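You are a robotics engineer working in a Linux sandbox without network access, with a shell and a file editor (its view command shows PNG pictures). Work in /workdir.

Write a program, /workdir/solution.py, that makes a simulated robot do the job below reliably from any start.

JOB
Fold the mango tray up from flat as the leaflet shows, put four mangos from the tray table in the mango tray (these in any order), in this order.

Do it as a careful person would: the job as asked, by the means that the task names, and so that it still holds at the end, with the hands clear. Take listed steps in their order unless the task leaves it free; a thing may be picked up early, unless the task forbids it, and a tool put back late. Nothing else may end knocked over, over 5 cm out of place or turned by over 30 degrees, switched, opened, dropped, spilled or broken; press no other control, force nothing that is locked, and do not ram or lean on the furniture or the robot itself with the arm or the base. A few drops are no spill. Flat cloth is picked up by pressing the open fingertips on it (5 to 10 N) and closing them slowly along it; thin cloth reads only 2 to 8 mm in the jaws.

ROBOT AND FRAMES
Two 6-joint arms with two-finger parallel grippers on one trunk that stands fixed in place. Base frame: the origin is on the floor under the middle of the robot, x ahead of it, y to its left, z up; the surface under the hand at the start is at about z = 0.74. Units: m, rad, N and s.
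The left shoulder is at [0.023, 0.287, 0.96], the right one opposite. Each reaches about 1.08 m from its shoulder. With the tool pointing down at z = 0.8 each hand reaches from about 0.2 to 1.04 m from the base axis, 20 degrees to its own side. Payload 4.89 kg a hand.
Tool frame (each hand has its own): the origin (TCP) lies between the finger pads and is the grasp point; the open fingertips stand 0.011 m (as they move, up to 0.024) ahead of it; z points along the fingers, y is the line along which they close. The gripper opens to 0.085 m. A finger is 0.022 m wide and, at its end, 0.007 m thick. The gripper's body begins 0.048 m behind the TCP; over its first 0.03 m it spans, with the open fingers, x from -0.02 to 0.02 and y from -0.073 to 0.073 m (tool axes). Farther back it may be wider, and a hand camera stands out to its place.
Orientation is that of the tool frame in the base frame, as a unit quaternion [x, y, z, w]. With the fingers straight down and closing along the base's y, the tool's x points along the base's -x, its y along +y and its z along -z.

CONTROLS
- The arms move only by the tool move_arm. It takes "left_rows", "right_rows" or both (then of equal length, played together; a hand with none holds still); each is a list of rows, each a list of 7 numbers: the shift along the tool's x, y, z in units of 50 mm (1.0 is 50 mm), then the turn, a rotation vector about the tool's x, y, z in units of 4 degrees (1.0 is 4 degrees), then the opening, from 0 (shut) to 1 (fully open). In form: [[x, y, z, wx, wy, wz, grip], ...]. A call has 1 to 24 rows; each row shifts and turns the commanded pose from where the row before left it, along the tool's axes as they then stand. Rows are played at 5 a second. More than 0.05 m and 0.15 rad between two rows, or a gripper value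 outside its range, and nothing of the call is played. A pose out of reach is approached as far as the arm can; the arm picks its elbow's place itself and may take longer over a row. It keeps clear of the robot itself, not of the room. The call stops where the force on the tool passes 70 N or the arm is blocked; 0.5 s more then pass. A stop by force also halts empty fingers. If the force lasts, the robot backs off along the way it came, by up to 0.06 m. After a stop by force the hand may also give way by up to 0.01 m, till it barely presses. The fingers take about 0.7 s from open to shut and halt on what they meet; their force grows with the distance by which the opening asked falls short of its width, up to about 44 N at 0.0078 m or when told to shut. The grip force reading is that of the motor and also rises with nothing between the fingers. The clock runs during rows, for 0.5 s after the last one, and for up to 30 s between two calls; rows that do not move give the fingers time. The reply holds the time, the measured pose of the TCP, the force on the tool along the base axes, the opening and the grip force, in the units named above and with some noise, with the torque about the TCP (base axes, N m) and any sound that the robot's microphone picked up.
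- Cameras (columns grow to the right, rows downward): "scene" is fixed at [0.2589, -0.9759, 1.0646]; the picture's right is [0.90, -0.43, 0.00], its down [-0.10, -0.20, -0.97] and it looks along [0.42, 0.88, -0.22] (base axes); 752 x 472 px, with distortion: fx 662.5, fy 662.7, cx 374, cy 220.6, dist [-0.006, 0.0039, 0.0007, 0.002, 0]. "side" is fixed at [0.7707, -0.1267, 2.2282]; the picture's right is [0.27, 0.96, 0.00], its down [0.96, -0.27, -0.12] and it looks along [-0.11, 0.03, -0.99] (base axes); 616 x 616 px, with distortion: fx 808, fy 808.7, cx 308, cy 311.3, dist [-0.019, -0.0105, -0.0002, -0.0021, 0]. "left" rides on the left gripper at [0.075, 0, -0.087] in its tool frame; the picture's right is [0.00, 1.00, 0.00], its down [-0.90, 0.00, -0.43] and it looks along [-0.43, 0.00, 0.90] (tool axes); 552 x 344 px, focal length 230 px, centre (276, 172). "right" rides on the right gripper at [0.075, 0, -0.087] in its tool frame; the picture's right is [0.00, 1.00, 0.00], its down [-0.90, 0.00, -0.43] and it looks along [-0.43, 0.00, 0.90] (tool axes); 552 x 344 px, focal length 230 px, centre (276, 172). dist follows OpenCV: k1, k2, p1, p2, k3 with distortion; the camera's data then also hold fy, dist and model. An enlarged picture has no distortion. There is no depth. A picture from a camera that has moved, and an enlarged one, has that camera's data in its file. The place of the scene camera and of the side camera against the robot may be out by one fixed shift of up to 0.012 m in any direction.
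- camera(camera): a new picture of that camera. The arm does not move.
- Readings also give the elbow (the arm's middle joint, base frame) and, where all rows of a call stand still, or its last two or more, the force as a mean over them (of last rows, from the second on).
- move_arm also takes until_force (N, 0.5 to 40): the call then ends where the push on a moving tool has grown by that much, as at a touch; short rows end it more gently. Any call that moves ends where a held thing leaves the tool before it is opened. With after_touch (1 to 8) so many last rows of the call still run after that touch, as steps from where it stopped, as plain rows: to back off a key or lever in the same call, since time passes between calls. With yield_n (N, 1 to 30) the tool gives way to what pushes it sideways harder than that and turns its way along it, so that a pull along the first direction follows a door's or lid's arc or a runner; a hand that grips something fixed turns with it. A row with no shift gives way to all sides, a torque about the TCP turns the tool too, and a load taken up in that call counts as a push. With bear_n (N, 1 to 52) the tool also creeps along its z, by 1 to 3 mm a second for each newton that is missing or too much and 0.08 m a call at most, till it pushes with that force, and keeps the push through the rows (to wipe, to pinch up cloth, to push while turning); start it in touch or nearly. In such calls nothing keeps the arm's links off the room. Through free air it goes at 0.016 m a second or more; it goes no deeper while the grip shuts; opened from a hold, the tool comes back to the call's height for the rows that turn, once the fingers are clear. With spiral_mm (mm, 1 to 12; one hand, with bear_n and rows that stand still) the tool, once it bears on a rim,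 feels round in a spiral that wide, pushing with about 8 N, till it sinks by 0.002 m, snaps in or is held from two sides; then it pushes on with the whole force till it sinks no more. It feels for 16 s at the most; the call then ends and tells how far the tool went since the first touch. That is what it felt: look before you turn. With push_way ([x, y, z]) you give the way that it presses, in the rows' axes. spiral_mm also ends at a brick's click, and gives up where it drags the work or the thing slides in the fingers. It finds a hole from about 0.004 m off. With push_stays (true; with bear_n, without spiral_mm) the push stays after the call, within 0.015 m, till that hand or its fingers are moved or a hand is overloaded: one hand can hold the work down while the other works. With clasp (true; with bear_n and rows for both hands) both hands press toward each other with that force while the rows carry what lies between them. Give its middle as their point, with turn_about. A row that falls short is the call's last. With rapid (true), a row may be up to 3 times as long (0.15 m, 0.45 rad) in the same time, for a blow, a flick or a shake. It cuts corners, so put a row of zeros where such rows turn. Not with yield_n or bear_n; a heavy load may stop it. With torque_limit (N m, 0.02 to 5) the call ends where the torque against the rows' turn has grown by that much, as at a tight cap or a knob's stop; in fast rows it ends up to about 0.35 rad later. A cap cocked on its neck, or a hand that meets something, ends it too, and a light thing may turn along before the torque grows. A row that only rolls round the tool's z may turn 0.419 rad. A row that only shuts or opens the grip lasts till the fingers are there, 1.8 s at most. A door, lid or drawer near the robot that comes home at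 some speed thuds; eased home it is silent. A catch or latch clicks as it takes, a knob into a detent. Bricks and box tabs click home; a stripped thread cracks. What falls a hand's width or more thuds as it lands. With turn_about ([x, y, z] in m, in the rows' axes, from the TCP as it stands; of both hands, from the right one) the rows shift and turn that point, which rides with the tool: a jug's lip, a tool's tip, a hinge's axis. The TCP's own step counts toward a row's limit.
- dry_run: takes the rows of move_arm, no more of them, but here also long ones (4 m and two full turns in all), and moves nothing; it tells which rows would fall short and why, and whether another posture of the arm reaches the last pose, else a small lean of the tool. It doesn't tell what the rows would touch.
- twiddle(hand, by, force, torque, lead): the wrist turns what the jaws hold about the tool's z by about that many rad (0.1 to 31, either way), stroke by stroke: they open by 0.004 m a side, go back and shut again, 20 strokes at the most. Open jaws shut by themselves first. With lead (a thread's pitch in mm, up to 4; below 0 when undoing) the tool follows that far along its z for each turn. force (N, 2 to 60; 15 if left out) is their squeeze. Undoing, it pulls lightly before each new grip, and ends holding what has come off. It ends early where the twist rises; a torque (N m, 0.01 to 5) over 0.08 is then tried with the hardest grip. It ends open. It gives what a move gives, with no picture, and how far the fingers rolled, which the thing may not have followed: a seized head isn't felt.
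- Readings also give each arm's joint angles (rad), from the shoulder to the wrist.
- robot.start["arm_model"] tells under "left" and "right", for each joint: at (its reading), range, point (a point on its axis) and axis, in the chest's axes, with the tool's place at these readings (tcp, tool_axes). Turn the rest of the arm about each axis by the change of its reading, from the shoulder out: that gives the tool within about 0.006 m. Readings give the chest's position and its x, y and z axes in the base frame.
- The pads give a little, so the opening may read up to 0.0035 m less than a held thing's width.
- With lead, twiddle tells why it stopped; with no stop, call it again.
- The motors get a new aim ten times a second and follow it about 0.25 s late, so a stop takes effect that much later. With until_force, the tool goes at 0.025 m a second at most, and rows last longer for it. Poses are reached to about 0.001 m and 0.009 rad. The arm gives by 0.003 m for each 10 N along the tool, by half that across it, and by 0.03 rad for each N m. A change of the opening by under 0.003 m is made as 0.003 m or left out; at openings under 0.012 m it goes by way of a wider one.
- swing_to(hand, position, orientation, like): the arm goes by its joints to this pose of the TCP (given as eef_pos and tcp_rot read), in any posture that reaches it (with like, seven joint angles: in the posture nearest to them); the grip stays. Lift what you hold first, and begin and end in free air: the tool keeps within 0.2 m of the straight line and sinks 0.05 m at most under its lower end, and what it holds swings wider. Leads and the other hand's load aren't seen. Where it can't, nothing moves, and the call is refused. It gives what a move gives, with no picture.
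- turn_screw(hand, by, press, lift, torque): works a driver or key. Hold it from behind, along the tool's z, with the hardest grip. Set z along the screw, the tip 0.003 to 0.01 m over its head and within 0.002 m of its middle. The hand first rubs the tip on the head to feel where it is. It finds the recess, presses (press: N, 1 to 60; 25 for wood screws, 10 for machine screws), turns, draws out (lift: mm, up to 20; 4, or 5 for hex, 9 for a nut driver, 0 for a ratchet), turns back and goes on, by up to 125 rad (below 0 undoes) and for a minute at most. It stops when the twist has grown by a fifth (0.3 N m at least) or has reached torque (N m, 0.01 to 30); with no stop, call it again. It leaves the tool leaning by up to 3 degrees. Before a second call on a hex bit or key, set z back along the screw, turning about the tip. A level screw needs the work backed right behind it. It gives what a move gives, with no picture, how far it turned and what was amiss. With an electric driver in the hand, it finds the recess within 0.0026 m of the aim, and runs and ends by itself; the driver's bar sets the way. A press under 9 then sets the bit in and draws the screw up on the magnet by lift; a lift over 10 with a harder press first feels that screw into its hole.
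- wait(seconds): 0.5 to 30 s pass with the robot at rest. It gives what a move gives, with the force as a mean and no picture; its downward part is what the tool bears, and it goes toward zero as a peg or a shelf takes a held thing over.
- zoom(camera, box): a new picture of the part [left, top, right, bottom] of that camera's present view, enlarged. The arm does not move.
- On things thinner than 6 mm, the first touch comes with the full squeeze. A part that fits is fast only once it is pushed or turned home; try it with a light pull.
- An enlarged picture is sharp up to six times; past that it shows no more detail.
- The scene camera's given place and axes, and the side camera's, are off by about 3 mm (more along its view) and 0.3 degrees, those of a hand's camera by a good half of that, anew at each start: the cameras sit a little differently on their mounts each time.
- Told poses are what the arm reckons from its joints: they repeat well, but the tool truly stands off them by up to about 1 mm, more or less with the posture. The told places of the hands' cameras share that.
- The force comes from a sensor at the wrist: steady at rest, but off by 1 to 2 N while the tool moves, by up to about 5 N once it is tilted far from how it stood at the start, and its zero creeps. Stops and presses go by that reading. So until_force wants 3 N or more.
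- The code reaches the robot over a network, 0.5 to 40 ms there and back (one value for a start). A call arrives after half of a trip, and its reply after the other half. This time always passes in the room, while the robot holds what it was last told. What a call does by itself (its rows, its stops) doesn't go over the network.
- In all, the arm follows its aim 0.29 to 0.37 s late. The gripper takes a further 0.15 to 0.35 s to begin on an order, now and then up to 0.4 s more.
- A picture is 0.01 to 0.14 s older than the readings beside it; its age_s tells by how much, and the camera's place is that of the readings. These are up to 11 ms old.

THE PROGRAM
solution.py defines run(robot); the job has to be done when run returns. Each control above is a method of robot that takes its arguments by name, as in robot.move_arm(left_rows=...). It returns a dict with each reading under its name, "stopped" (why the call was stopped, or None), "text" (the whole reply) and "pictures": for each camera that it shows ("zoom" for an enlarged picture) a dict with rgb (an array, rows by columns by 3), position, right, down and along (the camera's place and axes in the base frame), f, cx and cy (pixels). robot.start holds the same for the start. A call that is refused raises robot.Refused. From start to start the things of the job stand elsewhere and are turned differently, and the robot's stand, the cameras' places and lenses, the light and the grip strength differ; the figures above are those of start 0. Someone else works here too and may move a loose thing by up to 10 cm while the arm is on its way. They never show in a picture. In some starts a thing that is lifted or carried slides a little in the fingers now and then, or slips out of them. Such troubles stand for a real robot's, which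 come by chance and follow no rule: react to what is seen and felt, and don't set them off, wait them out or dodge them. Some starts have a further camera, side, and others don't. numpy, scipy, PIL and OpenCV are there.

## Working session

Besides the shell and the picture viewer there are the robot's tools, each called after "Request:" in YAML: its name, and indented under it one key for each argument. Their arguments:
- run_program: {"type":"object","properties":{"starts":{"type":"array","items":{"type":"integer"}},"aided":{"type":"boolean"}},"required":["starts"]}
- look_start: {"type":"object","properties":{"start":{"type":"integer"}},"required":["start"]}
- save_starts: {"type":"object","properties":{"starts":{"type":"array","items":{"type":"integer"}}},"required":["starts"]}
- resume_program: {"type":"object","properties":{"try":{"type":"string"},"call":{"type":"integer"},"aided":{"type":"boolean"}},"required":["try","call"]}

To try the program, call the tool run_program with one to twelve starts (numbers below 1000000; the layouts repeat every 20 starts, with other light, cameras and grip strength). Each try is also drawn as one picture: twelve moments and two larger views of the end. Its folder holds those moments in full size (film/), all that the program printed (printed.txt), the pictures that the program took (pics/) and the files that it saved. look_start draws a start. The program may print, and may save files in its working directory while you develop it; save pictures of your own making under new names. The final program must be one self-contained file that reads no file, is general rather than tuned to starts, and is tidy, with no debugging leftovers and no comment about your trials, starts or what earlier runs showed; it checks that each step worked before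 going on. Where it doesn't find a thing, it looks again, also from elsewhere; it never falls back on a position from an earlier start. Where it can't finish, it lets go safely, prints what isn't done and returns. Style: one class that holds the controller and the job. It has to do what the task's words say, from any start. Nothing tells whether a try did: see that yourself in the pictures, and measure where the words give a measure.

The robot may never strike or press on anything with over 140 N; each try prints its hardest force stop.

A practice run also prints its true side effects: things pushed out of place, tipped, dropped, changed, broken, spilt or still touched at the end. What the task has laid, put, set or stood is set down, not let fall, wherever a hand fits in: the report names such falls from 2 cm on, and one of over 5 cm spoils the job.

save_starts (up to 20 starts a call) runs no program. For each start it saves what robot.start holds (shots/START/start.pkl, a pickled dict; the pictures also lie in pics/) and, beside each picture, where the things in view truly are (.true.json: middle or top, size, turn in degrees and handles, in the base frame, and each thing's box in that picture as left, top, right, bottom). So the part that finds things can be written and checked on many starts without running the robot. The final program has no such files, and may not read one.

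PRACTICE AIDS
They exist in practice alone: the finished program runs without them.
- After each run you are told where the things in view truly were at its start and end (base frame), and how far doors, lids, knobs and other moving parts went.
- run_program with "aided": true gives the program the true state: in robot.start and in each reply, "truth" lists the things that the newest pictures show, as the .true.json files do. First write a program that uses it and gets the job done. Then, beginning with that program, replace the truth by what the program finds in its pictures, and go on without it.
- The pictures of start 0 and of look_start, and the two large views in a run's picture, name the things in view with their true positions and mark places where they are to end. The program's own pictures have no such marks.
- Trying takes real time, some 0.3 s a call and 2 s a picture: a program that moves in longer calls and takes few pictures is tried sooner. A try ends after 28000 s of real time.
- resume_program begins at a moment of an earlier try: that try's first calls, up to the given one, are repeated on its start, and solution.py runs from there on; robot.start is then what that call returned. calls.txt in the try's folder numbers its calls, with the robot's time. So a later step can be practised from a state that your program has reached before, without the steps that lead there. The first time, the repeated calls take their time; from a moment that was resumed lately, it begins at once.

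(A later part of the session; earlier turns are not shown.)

```bash
cd /workdir && sed -n 640,900p dev/job.py; cat dev/wrap.py; cat dev/sum.sh
```

```text
            try:
                return self.put_back()
            except RuntimeError as error:
                print(f"Putting a mango back: {error}.")

    def pack(self):
        for _ in range(MANGOS + 2 * TRIES):
            packed = [mango for mango in self.mangos() if self.is_packed(mango)]
            if len(packed) >= MANGOS:
                return
            try:
                gaps = self.gaps(packed)
                if np.ptp(gaps, axis=1).max() < SLOT:
                    self.part_mangos(gaps)
                else:
                    self.pack_one(packed)
            except RuntimeError as trouble:
                self.recover("Packing a mango", trouble)
            self.withdraw()
            self.survey()
        raise RuntimeError("not all four mangos are in the tray")

    # ------------------------------------------------------------------ folding

    def hold_floor(self, holder, spot, lean, force, worker, above, edge=False):
        """Bring both hands over the tray and pin its floor with one of them.

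        The other waits at the tray point "above" (x, y, roll), or with edge stands there on the table.
        """
        x, y, roll = above
        self.travel({holder: [self.pose(*spot, HOVER, lean)], worker: [self.pose(x, y, HOVER, roll=roll)]})
        self.confirm_tray()
        if any(mango["seen"] > 0.75 and self.clearance(mango["at"], mango["heading"]) < -0.004
               for mango in self.mangos()):
            raise RuntimeError("a mango lies in the way")
        if not self.table_felt:
            self.feel_table(worker, x, y)
        paths = {holder: [self.pose(*spot, CARD + 0.006, lean)]}
        if edge:
            paths[worker] = [self.pose(x, y, 0.003, roll=roll)]
        self.move(paths, guard=8, rest=1)
        self.holder = holder
        self.tare(holder, worker)
        paths = {holder: [self.shifted(holder, -Z * (0.006 + 0.7 * force[2] / STIFFNESS))]}
        wanted = {holder: force}
        if edge:
            paths[worker], wanted[worker] = [self.shifted(worker, -Z * 0.004)], (None, None, 2.5)
        self.move(paths, step=0.004)
        self.press(wanted, rounds=3)
        if self.force(holder)[2] < 0.6 * force[2]:
            raise RuntimeError("the floor is not held")

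    def feel_table(self, hand, x, y):
        self.move({hand: [self.pose(x, y, 0.025)]}, guard=8)
        if not self.attempt({hand: [self.pose(x, y, -0.02)]}, step=0.003, guard=3):
            raise RuntimeError("the table was not felt")
        height = self.tips(hand)[2]
        if abs(height) > 0.002:
            self.origin = self.origin + Z * height
        self.table_felt = True
        if abs(height) > 0.002:
            raise RuntimeError("the table's height had to be corrected")

    def lift_edge(self, hand, outward, edge, length, push, angle):
        """Push a fingertip against a panel's edge and carry the edge up on an arc about its crease."""
        start = self.tips(hand) @ outward
        self.move({hand: [self.shifted(hand, outward * (edge + FINGER_HALF - 0.003 - start))]}, step=0.003)
        goal = np.where(outward != 0, outward * push, np.nan)
        goal[2] = 2.5
        self.press({hand: goal})
        offset = self.tips(hand) @ outward - FINGER_HALF - edge
        if offset < -0.008 or self.force(hand) @ outward < 0.6 * push:
            raise RuntimeError("the finger missed the card's edge")
        self.origin = self.origin + self.axes @ outward * offset
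        radius = length - (self.measured(hand)[0] - self.aim[hand][0]) @ self.axes @ outward
        arc = [self.polar(radius, part) for part in np.arange(4, angle + 1, 4)]
        release = [self.polar(length + extra, angle) for extra in (0.006, 0.025)]
        arc, release = ([self.shifted(hand, outward * (out - radius) + Z * up) for out, up in points]
                        for points in (arc, release))
        self.move({hand: arc + release})

    def raise_wall(self, side, stage):
        """Lift a long wall, then fold it nearly flat onto the floor so that it springs back upright."""
        edge = WALL_X + WALL_HEIGHT
        end = max(HAND, key=lambda end: self.slack(HAND[end], self.pose(side * edge, 0, 0)))
        worker, holder = HAND[end], HAND[-end]
        self.hold_floor(holder, (-side * 0.035, -end * 0.025), -end * 30, (-side * 8, None, 38),
                        worker, (side * (edge + 0.019), -end * 0.015, 0), edge=stage == 0)
        if stage == 0:
            self.lift_edge(worker, X * side, edge, WALL_HEIGHT, 22, 76)

        def finger(x, z):
            return self.pose(side * x, end * 0.06, z)

        def pusher(angle):
            out, up = self.polar(0.057, angle)
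            return finger(WALL_X + FINGER_HALF + out, CARD / 2 + up)

        self.move({worker: [finger(0.158, 0.07), finger(0.158, 0.014)]})
        self.move({worker: [finger(0.138, 0.026), finger(0.11, 0.05), *map(pusher, range(80, 171, 10))]}, step=0.012)
        for angle in range(174, 187, 4):
            x, _, z = self.tips(worker)
            if np.degrees(np.arctan2(z - CARD, side * x - FINGER_HALF - WALL_X)) > 161.5 \
                    or np.linalg.norm(self.force(worker)) > 36:
                break
            self.move({worker: [pusher(angle)]})
        if np.linalg.norm(self.force(worker)) < 4:
            raise RuntimeError("the wall was not under the finger")
        self.move({worker: [*map(pusher, range(160, 69, -15)), finger(0.125, 0.06)]})

    def fold_ears(self, end, _stage):
        """Sweep both ears of an end round to the long walls, so that they spring back square."""
        worker, holder = HAND[end], HAND[-end]

        def finger(side, angle, z=0.033):
            (out, inward), (back, aside) = self.polar(0.05, angle), self.polar(0.0125, angle - 90)
            return self.pose(side * (WALL_X - inward - aside), end * (EAR_Y + out + back), z)

        self.hold_floor(holder, (0.0, -end * 0.045), -end * 10, (None, None, 25), worker, (0.0, end * 0.2, 0))
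        for side in (-1, 1):
            self.move({worker: [finger(side, -70, HOVER), finger(side, -70, 0.07), finger(side, -70)]})
            sweep = [*range(-55, 171, 15), 178, 178, *range(160, 59, -20)]
            self.move({worker: [finger(side, angle) for angle in sweep] + [finger(side, 60, HOVER)]})
        if end == 1:
            self.square_walls(worker, end)

    def square_walls(self, hand, end):
        """Nudge the long walls upright, so that the ears' tops pass under the end walls."""
        for side in (1, -1):
            outside, beside, against = (self.pose(side * (x + FINGER_HALF), end * 0.09, z)
                                        for x, z in ((0.105, HOVER), (0.1, 0.055), (0.0745, 0.055)))
            self.move({hand: [outside, beside]})
            self.move({hand: [against, against, beside]}, step=0.007)
            self.move({hand: [outside]})

    def fork(self, end, y, z, lean, gap, tilt):
        """The pose that puts the inner fingertip at a place by an end wall."""
        out, up = self.polar(gap / 2, -lean)
        return self.pose(-0.02 if gap else 0.0, end * (y + out), z + up, end * lean, gap, tilt=tilt)

    def fold_end(self, end, stage):
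        """Raise an end flap, roll its inner wall over the ears and press the tabs home."""
        worker, holder = HAND[end], HAND[-end]
        self.end_in_work = end
        self.hold_floor(holder, (0.0, -end * 0.045), -end * 10, (None, -end * 4, 36), worker,
                        (0.0, end * (FLAP_TIP + 0.018), -end * 90 if stage == 0 else 0), edge=stage == 0)
        if stage == 0:
            self.lift_edge(worker, Y * end, FLAP_TIP, END_PANELS[2][0] + 0.002, 15, 64)
        if self.shape["end", end][0] < 90:
            self.clicks[end] = 0
            self.move({worker: [self.fork(end, 0.303, z, 0, 0, 0) for z in (0.085, 0.008)]})
            self.move({worker: [self.fork(end, *point) for point in RAISE_PATH + ROLL_PATH[:1]]}, step=0.012)
            self.lower_fork(worker, [self.fork(end, *point) for pair in zip(ROLL_PATH, ROLL_PATH[1:])
                                     for point in np.linspace(*pair, 4)[1:]])
        else:
            y, z, *stance = ROLL_PATH[-1]
            self.move({worker: [self.fork(end, y, 0.11, *stance)]})
            self.move({worker: [self.fork(end, y, z, *stance)]}, guard=10)
        self.lift(holder, HOVER)
        try:
            self.lock_end(worker, end)
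        except RuntimeError:
            self.attempt({holder: [self.pose(0.0, -end * 0.045, CARD, -end * 10)]}, guard=8)
            raise

    def lower_fork(self, hand, path):
        """Run down a path with the card sliding through the jaws, which the robot may take for a loss."""
        for _ in range(TRIES):
            stopped = self.attempt({hand: path}, step=0.014)
            if not stopped:
                return
            if "left the tool" not in stopped:
                break
            nearest = np.argmin([np.linalg.norm(pose[0] - self.measured(hand)[0]) for pose in path])
            path = path[min(nearest + 1, len(path) - 1):]
        raise RuntimeError(stopped)

    def lock_end(self, hand, end):
        """Pinch the end wall shut, which walks the tabs to their slots, and press its top with the palm."""
        loose = self.aim[hand] = (*self.measured(hand), self.aim[hand][2])
        for force in (28, 34, 38, 42, 42, 46, 46, 46):
            self.grip(hand, 0.0)
            if self.gap(hand) < 2.4 * CARD:
                raise RuntimeError("the end wall is not between the jaws")
            if self.gap(hand) > 0.0125:
                self.attempt({hand: [loose]}, rest=2)
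                continue
            self.bear_down(hand, force)
            self.grip(hand, 0.013)
            self.bear_down(hand, force)
            if self.clicks[end] >= 2:
                self.origin = self.origin + self.axes @ Y * (self.tips(hand)[1] - end * END_MIDDLE)
                self.attempt({hand: [loose]}, rest=2)
                return
        self.attempt({hand: [loose]}, rest=2)
        raise RuntimeError("the tabs did not click home")

    def bear_down(self, hand, force):
        step = 0.0005
        for _ in range(8):
            self.attempt({hand: [self.shifted(hand, -Z * step)]})
            missing = force - self.force(hand)[2]
            if missing < 3:
                return
            step = min(0.005, missing / STIFFNESS)

    def achieve(self, name, step, which, stages):
        """Repeat a folding step till the pictures show its last stage, after a clean run or twice in a row."""
        stage, last = 0, len(stages) - 1
        for _ in range(TRIES):
            try:
                self.make_room()
                step(which, stage)
                self.shape.update(stages[-1])
                trouble = None
            except RuntimeError as error:
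                trouble = error
                self.recover(f"Folding the {name}", trouble)
            self.withdraw()
            before, stage = stage, self.survey(stages)
            if stage == last and (not trouble or before == last):
                return
        raise RuntimeError(f"the {name} could not be folded")

    def fold(self):
        for side, name in ((1, "back wall"), (-1, "front wall")):
            self.achieve(name, self.raise_wall, side,
                         [{("wall", side): wall, ("ear", side, 1): ear, ("ear", side, -1): ear}
                          for wall, ear in ((0, 0), (20, 0), (36, 0), (52, 0), (68, 0), (85, -38))])
        for end, wall in ((-1, 83), (1, 87)):
            self.achieve(f"{HAND[end]} ears", self.fold_ears, end,
                         [{("ear", 1, end): back, ("ear", -1, end): front, ("wall", 1): wall, ("wall", -1): wall}
                          for back, front in ((-38, -38), (-38, 86), (86, -38), (0, 86), (86, 0), (86, 86))])
        for end in HAND:
            self.achieve(f"{HAND[end]} end wall", self.fold_end, end,
                         [{("end", end): angles}
                          for angles in ((0, 0, 0), (0, 0, 28), (20, 0, 28), (45, 0, 28), (47, 0, 50), (47, 10, 68),
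                                         (47, 35, 68), (90, 90, 90))])

    def run(self):
        undone = "the tray is not folded and the mangos are not packed"
        try:
            self.views = [self.view(self.robot.start["pictures"][hand]) for hand in HAND.values()]
            self.search_tray(0.3, 48)
            self.survey()
            self.fold()
            undone = "the mangos are not all packed"
            self.pack()
            print("The tray is folded and holds four mangos.")
        except RuntimeError as trouble:
            self.recover(f"Giving up, {undone}", trouble)
        self.withdraw()


def run(robot):
    MangoTrayJob(robot).run()


# ---------------- dev-only logging wrapper
import time as _time
np.set_printoptions(precision=1, suppress=True, linewidth=220)
_LOG = []
SNAP = True
def log(*a):
    with open('log.txt', 'a') as f: print(*a, file=f)
class Proxy:
    def __init__(s, r): s.r = r; s.start = r.start; s.Refused = r.Refused; s.n = 0; s.job = None; s.truth = r.start.get('truth'); s.t = 0
    def __getattr__(s, name):
        fn = getattr(s.r, name)
        def call(**kw):
            s.n += 1
            try: rep = fn(**kw)
            except s.Refused as e:
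                log(f'  #{s.n} {name} REFUSED {e}'); raise
            s.t = rep.get('t', s.t)
            if rep.get('truth') and rep.get('pictures'): s.truth = rep['truth']
            j = s.job
            if 'left_eef_pos' in rep and name != 'camera' and name != 'zoom':
                keep = j.readings; j.readings = rep
                moved = [h for h in HAND.values() if f'{h}_rows' in kw]
                n = len(kw[moved[0] + '_rows']) if moved else 0
                log(f'  #{s.n} t{s.t:.0f} {name[:5]} n{n}', *[f"{h[0].upper() if h in moved else h[0]}{np.round(j.tips(h)*1000).astype(int)} F{np.round(j.force(h)).astype(int)} g{j.gap(h)*1000:.1f}/{rep[h+'_gripper_force']:.0f}" for h in HAND.values()],
                    ('STOP ' + rep['stopped'][:90]) if rep['stopped'] else '', *[l for l in rep['text'].splitlines() if l.startswith('heard') or 'short' in l])
                j.readings = keep
            return rep
        return call
class Dev(MangoTrayJob):
    def __init__(s, robot):
        p = Proxy(robot); p.job = s
        if 'left_eef_pos' not in robot.start: p.start = robot.wait(seconds=0.5)
        super().__init__(p)
    def state(s):
        t = s.robot.truth
        if not t: return ''
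        out = []
        for x in t:
            if x['name'] == 'mango tray': out.append(f"tray{np.round(s.in_tray(np.array(x['centre']))*1000).astype(int)} yaw{(x['yaw']-s.yaw)%180-90:.1f} tilt{x['tilt']}")
            elif x['name'] == 'mango': out.append(f"m{np.round(s.in_tray(np.array(x['centre']))*1000).astype(int)}@{(x['yaw']-s.yaw+90)%180-90:.0f}")
            elif 'now' in x: out.append(f"{''.join(w[0] for w in x['name'][11:].split())}={x['now']:.0f}")
        return ' '.join(sorted(out))
    def snap(s):
        if SNAP: s.robot.camera(camera='scene')
    def look(s, *h):
        super().look(*h); log(f'  look #{s.robot.n}', h)
    def fit_tray(s):
        ok = super().fit_tray()
        log(f'  fit {ok} misfit {s.misfit([s.faces(v, s.shape) for v in s.views]):.3f} origin {np.round(s.origin*1000,1)} yaw {s.yaw:.1f}'); return ok
    def survey(s, *a):
        r = super().survey(*a)
        log(f'SURVEY #{s.robot.n} t{s.robot.t:.0f} stage {r}', s.state()); log('   mangos', *[f"{np.round(m['at']*1000).astype(int)}@{m['heading']:.0f} s{m['seen']:.2f} c{1000*s.clearance(m['at'],m['heading']):.0f}" for m in s.mangos()]); return r
    def confirm_tray(s):
        super().confirm_tray(); log('  confirm', s.state())
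def _traced(name):
    base = getattr(MangoTrayJob, name)
    def f(s, *a, **k):
        log(f'{name} #{s.robot.n} t{s.robot.t:.0f}', *[np.round(x,3) if isinstance(x,np.ndarray) else x for x in a if not callable(x) and not isinstance(x, (list, dict))])
        try: return base(s, *a, **k)
        except RuntimeError as e:
            if not getattr(e, 'seen', 0): e.seen = 1; log(f'!! {name}: {e}'); s.snap(); log('   ', s.state())
            raise
    setattr(Dev, name, f)
for _n in ('raise_wall fold_ears square_walls fold_end lift_edge lower_fork lock_end hold_floor pick carry set_down put_back withdraw pack_one make_room part_mangos').split():
    if hasattr(MangoTrayJob, _n): _traced(_n)
def run(robot):
    t0 = _time.time(); j = Dev(robot)
    try: j.run()
    finally: log('END', j.robot.n, j.robot.t, f'real {_time.time()-t0:.0f}'); print(f't={j.robot.t:.0f} real {_time.time()-t0:.0f}')
#!/bin/bash
# summary of a run number: troubles and the last survey
for d in /workdir/runs/$1_start*; do
  echo "== $(basename $d): $(tr '\n' ' ' < $d/printed.txt | sed 's/; the commanded pose is now the measured one//g; s/(the readings are from after the stop)//g' | cut -c1-${2:-420})"
  grep "^SURVEY" $d/log.txt | tail -1 | grep -oE "m\[[^]]*\]@-?[0-9]+" | tr -s ' ' | tr '\n' ' '; echo " parts $(grep -c '^part_mangos' $d/log.txt) picks $(grep -c '^pick' $d/log.txt) clicks $(grep -o click $d/log.txt | wc -l)"
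done
```

```bash
cd /workdir && grep -n "fold_ears\|SURVEY\|!!\|square_walls" runs/042_start214/log.txt | head -40; echo; awk '/^square_walls/{c++} c>=3' runs/042_start214/log.txt | head -40 | cut -c1-260
```

```text
5:SURVEY #3 t3 stage 0 lbe=0 lfe=0 liw=0 low=0 lwt=0 m[ -37 -375   25]@17 m[-105  413   25]@17 m[-186 -316   25]@-10 m[124 263  25]@-16 rbe=0 rfe=0 riw=0 row=0 rwt=0 tray[0 1 1] yaw0.2 tilt0
26:SURVEY #18 t25 stage 0 lbe=0 lfe=0 liw=0 low=0 lwt=0 m[ -37 -375   25]@17 m[-105  413   25]@17 m[-186 -316   25]@-10 m[154 282  25]@-14 rbe=0 rfe=0 riw=0 row=0 rwt=0 tray[0 1 1] yaw0.3 tilt0
63:SURVEY #43 t67 stage 5 lbe=-37 lfe=0 liw=-0 low=0 lwt=-0 m[ -38 -375   25]@17 m[-105  413   25]@17 m[-187 -316   25]@-10 m[154 281  25]@-14 rbe=-37 rfe=0 riw=-0 row=0 rwt=-0 tray[0 1 1] yaw0.1 tilt0
97:SURVEY #64 t99 stage 5 lbe=-37 lfe=-36 liw=-0 low=0 lwt=-0 m[ -37 -376   25]@17 m[-107  412   25]@17 m[-186 -317   25]@-10 m[152 281  25]@-14 rbe=-37 rfe=-36 riw=-0 row=0 rwt=-0 tray[-1  1  2] yaw0.4 tilt0
100:fold_ears #64 t99 -1 0
127:SURVEY #82 t130 stage 5 lbe=-37 lfe=-36 liw=-0 low=0 lwt=-0 m[ -37 -376   25]@17 m[-108  411   25]@17 m[-186 -318   25]@-10 m[152 281  25]@-14 rbe=86 rfe=86 riw=0 row=0 rwt=0 tray[-1  1  2] yaw0.4 tilt0
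130:fold_ears #82 t130 1 0
146:square_walls #95 t159 left 1
164:SURVEY #106 t173 stage 4 lbe=84 lfe=84 liw=-0 low=0 lwt=-0 m[ -36 -376   25]@18 m[-110  412   25]@18 m[-186 -317   25]@-9 m[150 283  25]@-13 rbe=86 rfe=86 riw=0 row=0 rwt=0 tray[-1  2  1] yaw0.7 tilt0
167:fold_ears #106 t173 1 4
183:square_walls #119 t201 left 1
201:SURVEY #130 t217 stage 4 lbe=86 lfe=87 liw=-0 low=0 lwt=-0 m[ -40 -376   25]@17 m[-104  413   25]@17 m[-189 -315   25]@-10 m[155 280  25]@-14 rbe=86 rfe=86 riw=0 row=0 rwt=0 tray[-1  1  1] yaw-0.1 tilt0
204:fold_ears #130 t217 1 4
220:square_walls #143 t245 left 1
223:!! square_walls: stopped in row 6 (right hand): the force on the tool passed its limit at 70 N (the readings are from after the stop); the commanded pose is now the measured one
237:SURVEY #151 t253 stage 4 lbe=88 lfe=90 liw=-0 low=0 lwt=-0 m[ -45 -375   25]@16 m[-192 -312   25]@-11 m[-90 414  25]@16 m[165 276  25]@-15 rbe=86 rfe=86 riw=0 row=0 rwt=0 tray[0 1 1] yaw-0.4 tilt0
240:fold_ears #151 t253 1 4
245:!! hold_floor: the tray is not where it was
259:SURVEY #160 t260 stage 5 lbe=88 lfe=90 liw=-0 low=0 lwt=-0 m[ -45 -375   25]@15 m[-192 -311   25]@-12 m[-89 414  25]@15 m[166 276  25]@-16 rbe=86 rfe=86 riw=0 row=0 rwt=0 tray[0 1 1] yaw-0.5 tilt0
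262:fold_ears #160 t260 1 5
267:!! hold_floor: the tray is not where it was
281:SURVEY #169 t267 stage 5 lbe=88 lfe=90 liw=-0 low=0 lwt=-0 m[ -45 -375   25]@15 m[-192 -312   25]@-12 m[-89 414  25]@15 m[166 275  25]@-16 rbe=86 rfe=86 riw=0 row=0 rwt=0 tray[1 1 1] yaw-0.5 tilt0
289:!! hold_floor: the tray is not where it was
305:SURVEY #178 t276 stage 0 lbe=88 lfe=90 liw=-0 low=0 lwt=-0 m[ -45 -376   25]@16 m[-192 -312   25]@-11 m[-90 414  25]@16 m[165 276  25]@-15 rbe=86 rfe=86 riw=0 row=0 rwt=0 tray[0 1 1] yaw-0.4 tilt0
313:!! hold_floor: the tray is not where it was
329:SURVEY #187 t285 stage 0 lbe=88 lfe=90 liw=-0 low=0 lwt=-0 m[ -45 -376   25]@15 m[-192 -312   25]@-12 m[-89 414  25]@15 m[166 275  25]@-16 rbe=86 rfe=86 riw=0 row=0 rwt=0 tray[0 1 1] yaw-0.5 tilt0
337:!! hold_floor: the tray is not where it was
353:SURVEY #196 t293 stage 0 lbe=88 lfe=90 liw=-0 low=0 lwt=-0 m[ -45 -375   25]@15 m[-192 -311   25]@-12 m[-89 415  25]@15 m[166 276  25]@-16 rbe=86 rfe=86 riw=0 row=0 rwt=0 tray[1 1 1] yaw-0.5 tilt0
361:!! hold_floor: the tray is not where it was
377:SURVEY #205 t302 stage 0 lbe=88 lfe=90 liw=-0 low=0 lwt=-0 m[ -45 -375   25]@15 m[-192 -311   25]@-12 m[-88 414  25]@15 m[167 275  25]@-16 rbe=86 rfe=86 riw=0 row=0 rwt=0 tray[1 1 1] yaw-0.6 tilt0
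385:!! hold_floor: the tray is not where it was
401:SURVEY #214 t311 stage 0 lbe=88 lfe=90 liw=-0 low=0 lwt=-0 m[ -45 -376   25]@15 m[-192 -312   25]@-12 m[-89 414  25]@15 m[166 275  25]@-16 rbe=86 rfe=86 riw=0 row=0 rwt=0 tray[0 1 1] yaw-0.5 tilt0

square_walls #143 t245 left 1
  #144 t246 move_ n4 L[111  89  56] F[0 1 0] g0.0/28 r[  1 -44   2] F[-5 -2 24] g0.0/27 
  #145 t248 move_ n9 L[91 90 56] F[-1  0  0] g0.0/28 r[  0 -44   3] F[-1  1  1] g0.0/29 STOP stopped in row 6 (right hand): the force on the tool passed its limit at 70 N (the reading
!! square_walls: stopped in row 6 (right hand): the force on the tool passed its limit at 70 N (the readings are from after the stop); the commanded pose is now the measured one
    bw=89 fw=72 lbe=88 lfe=90 low=0 lwt=-0 m[ -34 -377   25]@17 m[-183 -317   25]@-10 m[-97 411  25]@17 m[161 279  25]@-14 rbe=86 rfe=86 row=0 rwt=0 tray[2 0 1] yaw0.9 tilt0
put_back #146 t248
withdraw #146 t248
  #147 t249 move_ n3 L[ 91  90 151] F[0 0 0] g0.0/29 r[  1 -45   3] F[0 0 0] g0.0/29 
  #148 t251 move_ n5 l[ 91  90 150] F[0 0 0] g0.0/28 R[  0 -45 149] F[ 0  0 -1] g0.0/30 
  #149 t253 move_ n6 L[-19 203 296] F[0 0 0] g0.0/29 R[ -62 -195  295] F[ 0  1 -2] g0.0/30 
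  look #151 ()
  fit False misfit 0.216 origin [597.2  27.1 740. ] yaw 7.3
  fit True misfit 0.173 origin [596.7  26.8 740. ] yaw 7.4
  fit True misfit 0.188 origin [597.1  26.9 740. ] yaw 7.4
  fit True misfit 0.180 origin [596.2  26.8 740. ] yaw 7.6
  fit True misfit 0.144 origin [596.9  26.7 740. ] yaw 7.4
  fit True misfit 0.143 origin [596.7  26.7 740. ] yaw 7.5
SURVEY #151 t253 stage 4 lbe=88 lfe=90 liw=-0 low=0 lwt=-0 m[ -45 -375   25]@16 m[-192 -312   25]@-11 m[-90 414  25]@16 m[165 276  25]@-15 rbe=86 rfe=86 riw=0 row=0 rwt=0 tray[0 1 1] yaw-0.4 tilt0
   mangos [-188 -313]@-16 s0.99 c59 [-86 414]@14 s0.99 c78 [ -43 -376]@12 s0.97 c18 [172 274]@-12 s1.05 c29
make_room #151 t253
fold_ears #151 t253 1 4
hold_floor #151 t253 right (0.0, -0.045) -10 (None, None, 25) left (0.0, 0.2, 0)
  #152 t256 move_ n7 L[ -1 200  96] F[0 0 0] g0.0/28 R[  0 -46  95] F[ 0  0 -1] g0.0/29 
  look #154 ()
  fit False misfit 0.313 origin [581.7  26.3 740. ] yaw 6.6
!! hold_floor: the tray is not where it was
    bw=84 fw=72 lbe=88 lfe=90 liw=-0 low=0 lwt=-0 m[ -45 -375   25]@16 m[-192 -312   25]@-11 m[-90 414  25]@16 m[165 276  25]@-15 rbe=86 rfe=86 row=0 tray[0 1 1] yaw-0.4 tilt0
put_back #155 t256
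withdraw #155 t256
  #156 t257 move_ n3 L[ -2 201 150] F[ 0  0 -1] g0.0/29 r[  0 -45  95] F[ 0  0 -1] g0.0/30 
  #157 t258 move_ n3 l[ -2 200 150] F[0 0 0] g0.0/29 R[  0 -45 150] F[ 0  0 -2] g0.0/30 
  #158 t260 move_ n6 L[-15 204 297] F[-1  0 -1] g0.0/28 R[ -65 -192  296] F[ 0  1 -2] g0.0/30 
  look #160 ()
  fit False misfit 0.226 origin [597.2  27.  740. ] yaw 7.5
  fit True misfit 0.190 origin [597.1  27.  740. ] yaw 7.5
  fit True misfit 0.198 origin [597.3  27.2 740. ] yaw 7.4
  fit True misfit 0.191 origin [596.3  26.5 740. ] yaw 7.7
  fit True misfit 0.156 origin [597.   26.9 740. ] yaw 7.5
  fit True misfit 0.154 origin [596.8  26.9 740. ] yaw 7.5
SURVEY #160 t260 stage 5 lbe=88 lfe=90 liw=-0 low=0 lwt=-0 m[ -45 -375   25]@15 m[-192 -311   25]@-12 m[-89 414  25]@15 m[166 276  25]@-16 rbe=86 rfe=86 riw=0 row=0 rwt=0 tray[0 1 1] yaw-0.5 tilt0
```

```bash
cd /workdir && for s in 21 170 259; do echo "=== $s"; cat runs/042_start$s/printed.txt; grep -n -B8 -A6 "^!!" runs/042_start$s/log.txt | cut -c1-260; done
```

```text
=== 21
Folding the right end wall: stopped in row 4 (left hand): the force on the tool passed its limit at 70 N (the readings are from after the stop); the commanded pose is now the measured one.
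The tray is folded and holds four mangos.
t=408 real 697
213-  #138 t223 move_ n1 L[ 1 45  2] F[-13   3  36] g0.0/11 r[  -1 -309    0] F[0 1 2] g0.0/17 
214-lift_edge #138 t223 right [-0. -1. -0.] 0.2905 0.069 15 64
215-  #139 t224 move_ n4 l[ 1 45  2] F[-10   5  35] g0.0/11 R[   0 -303    0] F[  1 -13   3] g0.0/12 
216-  #140 t225 move_ n1 l[ 1 45  2] F[-10   5  34] g0.0/11 R[   0 -303    0] F[  1 -17   3] g0.0/11 
217-  #141 t226 move_ n1 l[ 1 45  2] F[-10   5  35] g0.0/11 R[   0 -302    0] F[  1 -14   2] g0.0/11 
218-  #142 t230 move_ n18 l[ 1 46  2] F[-9  5 34] g0.0/11 R[  -1 -273   84] F[0 0 0] g0.0/18 
219-  #143 t233 move_ n13 l[ 1 46  2] F[-10   4  36] g0.0/11 R[  -1 -304    9] F[1 0 0] g0.0/16 
220-  #144 t234 move_ n14 l[ 2 47  3] F[-2  1  3] g0.0/17 R[   0 -294   14] F[0 0 0] g0.0/17 STOP stopped in row 4 (left hand): the force on the tool passed its limit at 70 N (the readings
221:!! fold_end: stopped in row 4 (left hand): the force on the tool passed its limit at 70 N (the readings are from after the stop); the commanded pose is now the measured one
222-    bw=88 fw=88 liw=25 low=1 lwt=1 m[  94 -383   25]@36 m[ 253 -325   25]@25 m[-211  329   25]@-22 m[-32 384  25]@1 rbe=90 rfe=90 riw=90 row=90 rwt=89 tray[-1  3  1] yaw-0.3 tilt0
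223-put_back #145 t234
224-withdraw #145 t234
225-  #146 t236 move_ n4 l[ 2 46  3] F[1 0 3] g0.0/17 R[  -1 -294  158] F[0 0 0] g72.5/0 
226-  #147 t237 move_ n4 L[  2  46 149] F[0 0 0] g0.0/17 r[  -1 -293  158] F[0 0 0] g72.5/0 
227-  #148 t239 move_ n6 L[-111  171  295] F[0 0 0] g0.0/17 R[  36 -200  297] F[0 0 0] g0.0/15 
=== 170
Packing a mango: a mango is not where it was.
Packing a mango: stopped in row 1 (right hand): the force on the tool changed by as much as was asked; the commanded pose now lies on the row's line, as far along as the tool got.
The tray is folded and holds four mangos.
t=626 real 1096
493-  fit True misfit 0.116 origin [ 575.4 -139.2  740. ] yaw 11.0
494-SURVEY #329 t563 stage 0 lbe=90 lfe=90 liw=93 low=90 lwt=87 m[ -2 -35  29]@1 m[ -6 -95  29]@3 m[-52 455  25]@-28 m[-6 96 29]@-2 rbe=90 rfe=90 riw=92 row=90 rwt=87 tray[-4  1  1] yaw1.0 tilt0
495-   mangos [ 2 94]@0 s1.06 c-30 [ -6 -98]@-17 s0.91 c-30 [ 14 -43]@-55 s0.91 c-30 [-51 453]@-24 s0.92 c193
496-pack_one #329 t563
497-  #330 t564 move_ n4 L[  4 336 297] F[ 0  0 -1] g0.0/22 r[ -78 -186  297] F[0 0 0] g0.0/20 
498-pick #330 t564
499-  #331 t566 move_ n7 l[  4 336 297] F[ 0  0 -1] g0.0/22 R[ 14 -43 150] F[0 0 0] g85.3/0 
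500-  look #332 ('right',)
501:!! pick: a mango is not where it was
502-    bw=89 fw=89 lbe=90 lfe=90 liw=93 low=90 lwt=87 m[ -2 -35  29]@1 m[ -6 -95  29]@3 m[-52 455  25]@-28 m[-6 96 29]@-2 rfe=90 riw=92 rwt=87 tray[-4  1  1] yaw1.0 tilt0
503-put_back #333 t566
504-withdraw #333 t566
505-  #334 t569 move_ n7 L[ -2 204 297] F[0 1 0] g0.0/22 R[ -78 -189  297] F[ 0  0 -1] g0.0/22 
506-  look #336 ()
507-  fit True misfit 0.113 origin [ 574.7 -139.6  740. ] yaw 10.7
--
559- [ 0.1  0.1]]
560-  #368 t617 move_ n4 L[  5 336 297] F[ 0  0 -1] g0.0/24 r[ -76 -188  297] F[ 0 -1  0] g0.0/22 
561-  #369 t620 move_ n7 l[  5 336 297] F[ 0  0 -1] g0.0/24 R[  0 -41 110] F[ 0 -1  0] g0.0/22 
562-  look #371 ()
563-  fit True misfit 0.039 origin [ 573.  -137.8  740. ] yaw 11.8
564-  confirm bw=89 fw=89 lbe=90 lfe=90 liw=93 low=90 lwt=86 m[  -5 -112   29]@0 m[ -1 -51  29]@-1 m[ -5 109  29]@0 m[-3 27 28]@0 riw=92 row=90 rwt=87 tray[-2 -1  1] yaw0.2 tilt0
565-  #372 t621 move_ n1 l[ 12 333 297] F[ 0  0 -1] g0.0/25 R[  1 -40  70] F[0 0 0] g0.0/21 
566-  #373 t622 move_ n1 l[ 12 333 297] F[ 0  0 -1] g0.0/24 R[  1 -40  53] F[0 0 1] g0.0/22 STOP stopped in row 1 (right hand): the force on the tool changed by as much as was asked; the 
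567:!! part_mangos: stopped in row 1 (right hand): the force on the tool changed by as much as was asked; the commanded pose now lies on the row's line, as far along as the tool got
568-    bw=89 fw=89 lbe=90 lfe=90 liw=93 low=90 lwt=86 m[  -5 -112   29]@0 m[ -2 -51  28]@-1 m[ -5 109  29]@0 m[-3 27 28]@0 riw=92 row=90 rwt=87 tray[-2 -1  1] yaw0.2 tilt0
569-put_back #374 t622
570-withdraw #374 t622
571-  #375 t624 move_ n3 l[ 12 333 297] F[ 0  0 -1] g0.0/25 R[  1 -40 150] F[ 0  0 -1] g0.0/22 
572-  #376 t626 move_ n6 L[  1 204 296] F[ 1  1 -1] g0.0/24 R[ -81 -188  297] F[ 0  0 -1] g0.0/22 
573-  look #378 ()
=== 259
Folding the front wall: the wall was not under the finger.
The tray is folded and holds four mangos.
t=455 real 864
58-lift_edge #37 t56 left [-1. -0. -0.] 0.14500000000000002 0.0685 22 76
59-  #38 t58 move_ n4 L[-155  -15    1] F[-7  0  6] g0.0/34 r[ 35 -24   4] F[ 7 -4 34] g0.0/35 
60-  #39 t59 move_ n2 L[-155  -15    1] F[-21   2   7] g0.0/34 r[ 35 -24   4] F[ 7 -4 34] g0.0/35 
61-  #40 t59 move_ n1 L[-155  -15    1] F[-20   2   5] g0.0/34 r[ 35 -24   4] F[ 7 -4 34] g0.0/36 
62-  #41 t60 move_ n1 L[-155  -15    1] F[-22   3   4] g0.0/34 r[ 35 -24   4] F[ 7 -3 34] g0.0/36 
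63-  #42 t66 move_ n21 L[-110  -16   93] F[ 0  0 -1] g0.0/36 r[ 36 -24   4] F[ 9 -2 34] g0.0/35 
64-  #43 t67 move_ n4 L[-157   60   14] F[0 0 0] g0.0/36 r[ 36 -24   4] F[ 9 -3 35] g0.0/35 
65-  #44 t71 move_ n17 L[-31  60  12] F[0 0 0] g0.0/35 r[ 36 -24   4] F[ 9 -3 34] g0.0/35 
66:!! raise_wall: the wall was not under the finger
67-    bw=89 fw=1 lbe=-40 lfe=-0 low=0 lwt=-0 m[  76 -398   25]@39 m[ 187 -240   25]@20 m[-226  231   25]@20 m[-91 379  25]@55 rbe=-40 rfe=0 row=1 rwt=-0 tray[1 1 1] yaw-0.5 tilt0
68-put_back #45 t71
69-withdraw #45 t71
70-  #46 t73 move_ n4 L[-32  60 149] F[ 0  0 -1] g0.0/36 r[ 36 -24   4] F[ 9 -3 34] g0.0/35 
71-  #47 t74 move_ n4 l[-31  60 149] F[0 0 0] g0.0/35 R[ 36 -24 150] F[ 1  0 -1] g0.0/35 
72-  #48 t76 move_ n6 L[-113  169  296] F[ 0  0 -1] g0.0/35 R[  39 -200  297] F[1 1 0] g0.0/36 
```

```bash
cd /workdir && grep -n "^SURVEY\|^   mangos\|^pack_one\|^part_mangos" runs/042_start170/log.txt | tail -32 | sed 's/lbe=.*lwt=[-0-9]* //; s/rbe=.*rwt=[-0-9]* //' | cut -c1-220; ls runs/042_start170/pics | tail -12; sed -n 130,163p runs/042_start214/log.txt | cut -c1-230
```

```text
199:   mangos [-184 -311]@-14 s1.00 c53 [ -47 -375]@-45 s1.00 c29 [-54 450]@-25 s0.92 c86 [243 261]@11 s0.95 c47
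234:SURVEY #150 t267 stage 4 m[ -50 -372   25]@-42 m[-187 -308   25]@-9 m[-52 453  25]@-27 m[235 261  25]@12 tray[0 1 1] yaw-0.1 tilt0
235:   mangos [-186 -308]@-14 s1.00 c55 [ -49 -374]@-45 s0.99 c28 [-50 451]@-24 s0.92 c88 [243 259]@13 s1.00 c46
270:SURVEY #173 t309 stage 4 m[ -52 -372   25]@-42 m[-188 -308   25]@-9 m[-51 453  25]@-27 m[236 259  25]@12 tray[0 0 1] yaw0.6 tilt0
271:   mangos [-187 -308]@-14 s1.00 c56 [ -51 -374]@-46 s1.00 c29 [-49 451]@-26 s0.92 c86 [247 259]@11 s0.96 c49
306:SURVEY #196 t351 stage 5 m[ -55 -372   25]@-43 m[-191 -306   25]@-10 m[-44 453  25]@-28 m[240 256  25]@11 tray[0 0 1] yaw-0.1 tilt0
307:   mangos [-190 -306]@-15 s1.00 c58 [ -54 -374]@-46 s1.00 c28 [-42 451]@-25 s0.91 c87 [251 255]@12 s0.95 c51
362:SURVEY #235 t415 stage 7 m[ -63 -359   25]@-43 m[-199 -292   25]@-10 m[-46 466  25]@-28 m[237 266  25]@11 tray[-3  2  2] yaw0.6 tilt0
363:   mangos [-197 -293]@-15 s1.01 c54 [ -62 -361]@-47 s1.00 c16 [-44 464]@-25 s0.92 c203 [243 264]@13 s0.99 c48
416:SURVEY #272 t479 stage 7 m[ -62 -370   25]@-43 m[-198 -305   25]@-10 m[-53 455  25]@-28 m[232 258  25]@11 tray[-4  1  1] yaw1.1 tilt0
417:   mangos [-197 -305]@-15 s0.99 c66 [ -61 -373]@-46 s0.99 c104 [-51 453]@-25 s0.92 c192 [239 256]@13 s1.01 c41
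418:pack_one #272 t479
442:SURVEY #291 t508 stage 0 m[ -64 -371   25]@-43 m[-199 -304   25]@-10 m[-52 455  25]@-28 m[-6 96 29]@-2 tray[-4  1  1] yaw0.9 tilt0
443:   mangos [-198 -305]@-15 s1.00 c66 [ 2 94]@1 s1.06 c-30 [ -62 -372]@-46 s0.99 c103 [-50 452]@-26 s0.92 c191
444:pack_one #291 t508
468:SURVEY #310 t535 stage 0 m[ -5 -96  29]@3 m[ -63 -371   25]@-43 m[-53 454  25]@-28 m[-6 96 29]@-2 tray[-4  1  1] yaw1.1 tilt0
469:   mangos [ 2 94]@0 s1.06 c-30 [  1 -95]@3 s1.05 c-30 [ -62 -373]@-46 s1.00 c104 [-51 453]@-24 s0.91 c192
470:pack_one #310 t535
494:SURVEY #329 t563 stage 0 m[ -2 -35  29]@1 m[ -6 -95  29]@3 m[-52 455  25]@-28 m[-6 96 29]@-2 tray[-4  1  1] yaw1.0 tilt0
495:   mangos [ 2 94]@0 s1.06 c-30 [ -6 -98]@-17 s0.91 c-30 [ 14 -43]@-55 s0.91 c-30 [-51 453]@-24 s0.92 c193
496:pack_one #329 t563
508:SURVEY #336 t569 stage 0 m[ -1 -35  29]@1 m[ -5 -95  29]@3 m[-54 455  25]@-28 m[-6 96 29]@-2 tray[-4  1  1] yaw1.3 tilt0
509:   mangos [ 2 94]@1 s1.06 c-30 [  0 -96]@-5 s1.03 c-30 [  4 -36]@-3 s1.03 c-30 [-52 453]@-24 s0.91 c192
510:part_mangos #336 t569 [[-0.1 -0.1]
529:SURVEY #349 t588 stage 0 m[  -6 -110   29]@1 m[ -3 -49  29]@-0 m[ -8 111  29]@1 m[-52 454  25]@-28 tray[-4  1  1] yaw0.9 tilt0
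530:   mangos [  0 105]@2 s0.94 c-30 [  -2 -108]@-5 s1.02 c-30 [  1 -49]@-3 s1.02 c-30 [-50 453]@-25 s0.92 c192
531:pack_one #349 t588
554:SURVEY #367 t616 stage 0 m[  -5 -110   29]@1 m[ -3 -49  29]@0 m[ -9 111  29]@1 m[-5 29 28]@1 tray[-4  1  1] yaw1.0 tilt0
555:   mangos [ -1 105]@2 s0.95 c-30 [  -1 -107]@-0 s1.04 c-30 [  5 -40]@-81 s1.04 c-30 [-2 27]@2 s1.03 c-30
556:part_mangos #367 t616 [[-0.1 -0.1]
575:SURVEY #378 t626 stage 0 m[  -5 -110   29]@1 m[ -2 -49  29]@-0 m[ -8 111  29]@1 m[-5 29 28]@1 tray[-4  1  1] yaw1.0 tilt0
576:   mangos [  0 105]@2 s0.96 c-30 [  -1 -106]@-1 s1.09 c-30 [  0 -42]@0 s1.09 c-30 [-1 27]@1 s1.03 c-30
414_right.json
414_right.png
417_left.json
417_left.png
418_right.json
418_right.png
421_scene.json
421_scene.png
424_left.json
424_left.png
425_right.json
425_right.png
fold_ears #82 t130 1 0
hold_floor #82 t130 right (0.0, -0.045) -10 (None, None, 25) left (0.0, 0.2, 0)
  #83 t134 move_ n7 L[ -1 200  95] F[0 0 0] g0.0/28 R[  1 -44  95] F[ 0 -1  1] g0.0/30 
  look #85 ()
  fit True misfit 0.006 origin [600.4  28.5 740. ] yaw 5.6
  confirm bw=83 fw=83 lbe=-37 lfe=-36 liw=-0 low=0 lwt=-0 m[ -36 -378   25]@17 m[-107  410   25]@17 m[-185 -319   25]@-10 m[153 280  25]@-14 rbe=86 rfe=86 row=0 tray[0 0 2] yaw0.4 tilt0
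  #86 t138 move_ n3 l[  0 199  95] F[0 0 0] g0.0/28 R[ -2 -45  10] F[ 0 -1  1] g0.0/30 
  #87 t140 move_ n4 l[  0 199  95] F[0 0 0] g0.0/28 R[ -1 -45   3] F[-3 -2 11] g0.0/29 
  #88 t141 move_ n2 l[  0 199  95] F[0 0 0] g0.0/28 R[ -1 -45   2] F[-6 -2 20] g0.0/28 
  #89 t141 move_ n1 l[  0 199  95] F[0 0 0] g0.0/28 R[ -1 -45   2] F[-7 -2 25] g0.0/28 
  #90 t143 move_ n5 L[-128  151   34] F[1 0 0] g0.0/29 r[ -1 -45   2] F[-7 -2 24] g0.0/28 
  #91 t149 move_ n24 L[-39 181  33] F[ 0 -1  0] g0.0/29 r[ -1 -45   2] F[-7 -3 24] g0.0/28 
  #92 t150 move_ n2 L[-39 181  95] F[ 0 -1 -1] g0.0/28 r[ -1 -45   2] F[-6 -2 25] g0.0/28 
  #93 t152 move_ n6 L[129 151  33] F[0 0 0] g0.0/29 r[ -1 -45   2] F[-7 -2 25] g0.0/28 
  #94 t158 move_ n24 L[ 40 182  33] F[1 0 0] g0.0/29 r[ -1 -45   2] F[-6 -2 25] g0.0/28 
  #95 t159 move_ n2 L[ 40 181  95] F[0 0 0] g0.0/29 r[ -1 -45   2] F[-6 -2 24] g0.0/28 
square_walls #95 t159 left 1
  #96 t160 move_ n4 L[112  90  54] F[0 0 0] g0.0/28 r[ -1 -45   2] F[-6 -1 24] g0.0/28 
  #97 t163 move_ n9 L[112  90  54] F[0 1 0] g0.0/29 r[ -1 -45   2] F[-5 -1 24] g0.0/28 
  #98 t163 move_ n1 L[117  91  95] F[0 0 0] g0.0/28 r[ -1 -45   2] F[-5 -1 24] g0.0/28 
  #99 t165 move_ n6 L[-111   91   55] F[0 0 0] g0.0/29 r[ -1 -45   2] F[-6 -2 25] g0.0/28 
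  #100 t168 move_ n9 L[-110   90   55] F[ 1  0 -1] g0.0/28 r[  0 -45   2] F[-4 -2 24] g0.0/28 
  #101 t168 move_ n1 L[-115   90   94] F[ 0  0 -1] g0.0/29 r[  0 -45   2] F[-4 -1 24] g0.0/28 
withdraw #101 t168
  #102 t170 move_ n3 L[-115   91  149] F[0 0 0] g0.0/28 r[  0 -45   2] F[-4 -2 24] g0.0/28 
  #103 t171 move_ n5 l[-114   90  149] F[1 0 0] g0.0/29 R[ -1 -45 151] F[ 0  0 -1] g0.0/30 
  #104 t173 move_ n6 L[-19 203 296] F[0 0 0] g0.0/28 R[ -60 -195  297] F[ 0  1 -1] g0.0/29 
  look #106 ()
  fit True misfit 0.095 origin [602.3  26.5 740. ] yaw 5.4
  fit True misfit 0.037 origin [602.3  26.4 740. ] yaw 5.4
  fit True misfit 0.068 origin [602.3  26.4 740. ] yaw 5.4
  fit True misfit 0.051 origin [602.   26.5 740. ] yaw 5.5
  fit True misfit 0.006 origin [602.3  26.4 740. ] yaw 5.3
  fit True misfit 0.006 origin [602.2  26.4 740. ] yaw 5.4
```

```bash
cd /workdir && ls runs/042_start170/pics | grep png | tr '\n' ' ' | cut -c1-2500; echo; cat dev/sheet.py | head -30; ls dev
```

```text
000_left.png 000_right.png 000_scene.png 000_side.png 002_left.png 003_right.png 005_right.png 021_left.png 022_right.png 024_left.png 025_right.png 051_left.png 052_right.png 055_left.png 056_right.png 077_left.png 078_right.png 081_left.png 082_right.png 099_left.png 100_right.png 103_left.png 104_right.png 129_left.png 130_right.png 132_left.png 133_right.png 156_left.png 157_right.png 159_left.png 160_right.png 181_left.png 182_right.png 185_left.png 186_right.png 207_left.png 208_right.png 210_left.png 211_right.png 232_left.png 233_right.png 236_left.png 237_right.png 274_left.png 275_right.png 278_left.png 279_right.png 314_left.png 315_right.png 318_left.png 326_left.png 327_right.png 334_left.png 335_right.png 338_right.png 346_left.png 347_right.png 354_left.png 355_right.png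 358_right.png 366_left.png 367_right.png 374_left.png 375_right.png 378_right.png 379_scene.png 381_left.png 382_right.png 385_left.png 386_right.png 394_left.png 395_right.png 398_left.png 406_left.png 407_right.png 413_left.png 414_right.png 417_left.png 418_right.png 421_scene.png 424_left.png 425_right.png 

import sys,glob
from PIL import Image, ImageDraw
# usage: sheet.py out cols width files...
out,cols,w=sys.argv[1],int(sys.argv[2]),int(sys.argv[3]); fs=sys.argv[4:]
ims=[Image.open(f).convert('RGB') for f in fs]
h=int(w*0.628)
W=Image.new('RGB',(w*cols,h*((len(ims)+cols-1)//cols)))
for i,(im,f) in enumerate(zip(ims,fs)):
    k=min(w/im.width,h/im.height); im=im.resize((int(im.width*k),int(im.height*k)),Image.LANCZOS)
    ImageDraw.Draw(im).text((3,3),f.split('/')[-1],fill=(255,0,255))
    W.paste(im,((i%cols)*w,(i//cols)*h))
W.save(out)
clear.py
cls.py
col.py
e1.py
e2.py
e3.py
e4.py
e5.py
exp.sh
explib.py
job.py
job_v1.py
job_v2.py
job_v3.py
last.sh
lib.py
mk.sh
off.py
ortho.py
ovl.py
reach.py
sheet.py
sum.sh
walls.py
wrap.py
```

```bash
cd /workdir && P=runs/042_start170/pics; python3 dev/sheet.py pics/s.png 2 700 $P/374_left.png $P/375_right.png $P/413_left.png $P/414_right.png; cat dev/off.py | head -40
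```

```text
import sys,pickle,json,time,numpy as np
sys.path.insert(0,'/workdir/dev'); import job
class R: Refused=ValueError
for k in range(20):
    r=R(); r.start=pickle.load(open(f'/workdir/shots/{k}/start.pkl','rb')); j=job.MangoTrayJob(r)
    th=json.load(open(f'/workdir/shots/{k}/pics/000_side.true.json'))['things']
    for c in('left','right'): th+=json.load(open(f'/workdir/shots/{k}/pics/000_{c}.true.json'))['things']
    t=[x for x in th if x['name']=='mango tray'][0]
    t0=time.time(); j.views=[j.view(r.start['pictures'][h]) for h in('left','right')]; ok=j.search_tray(0.3,48); t1=time.time()-t0
    mf=j.misfit([j.faces(v,j.shape) for v in j.views])
    out=[]
    for m in j.mangos():
        x=min((x for x in th if x['name']=='mango'),key=lambda x:np.linalg.norm(j.in_tray(np.array(x['centre']))[:2]-m['at']))
        d=m['at']-j.in_tray(np.array(x['centre']))[:2]; a=np.radians(x['yaw']-j.yaw)
        out.append(f"({1000*(d@[np.cos(a),np.sin(a)]):.0f},{1000*(d@[-np.sin(a),np.cos(a)]):.0f},{(m['heading']+j.yaw-x['yaw']+90)%180-90:.0f}° {m['seen']:.2f} c{1000*j.clearance(m['at'],m['heading']):.0f})")
    print(k,ok,f"{mf:.3f}",np.round(-1000*j.in_tray(np.array(t['centre']))[:2],1),f"{(j.yaw-t['yaw'])%180-90:.1f} {t1:.1f}s",*out)
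```

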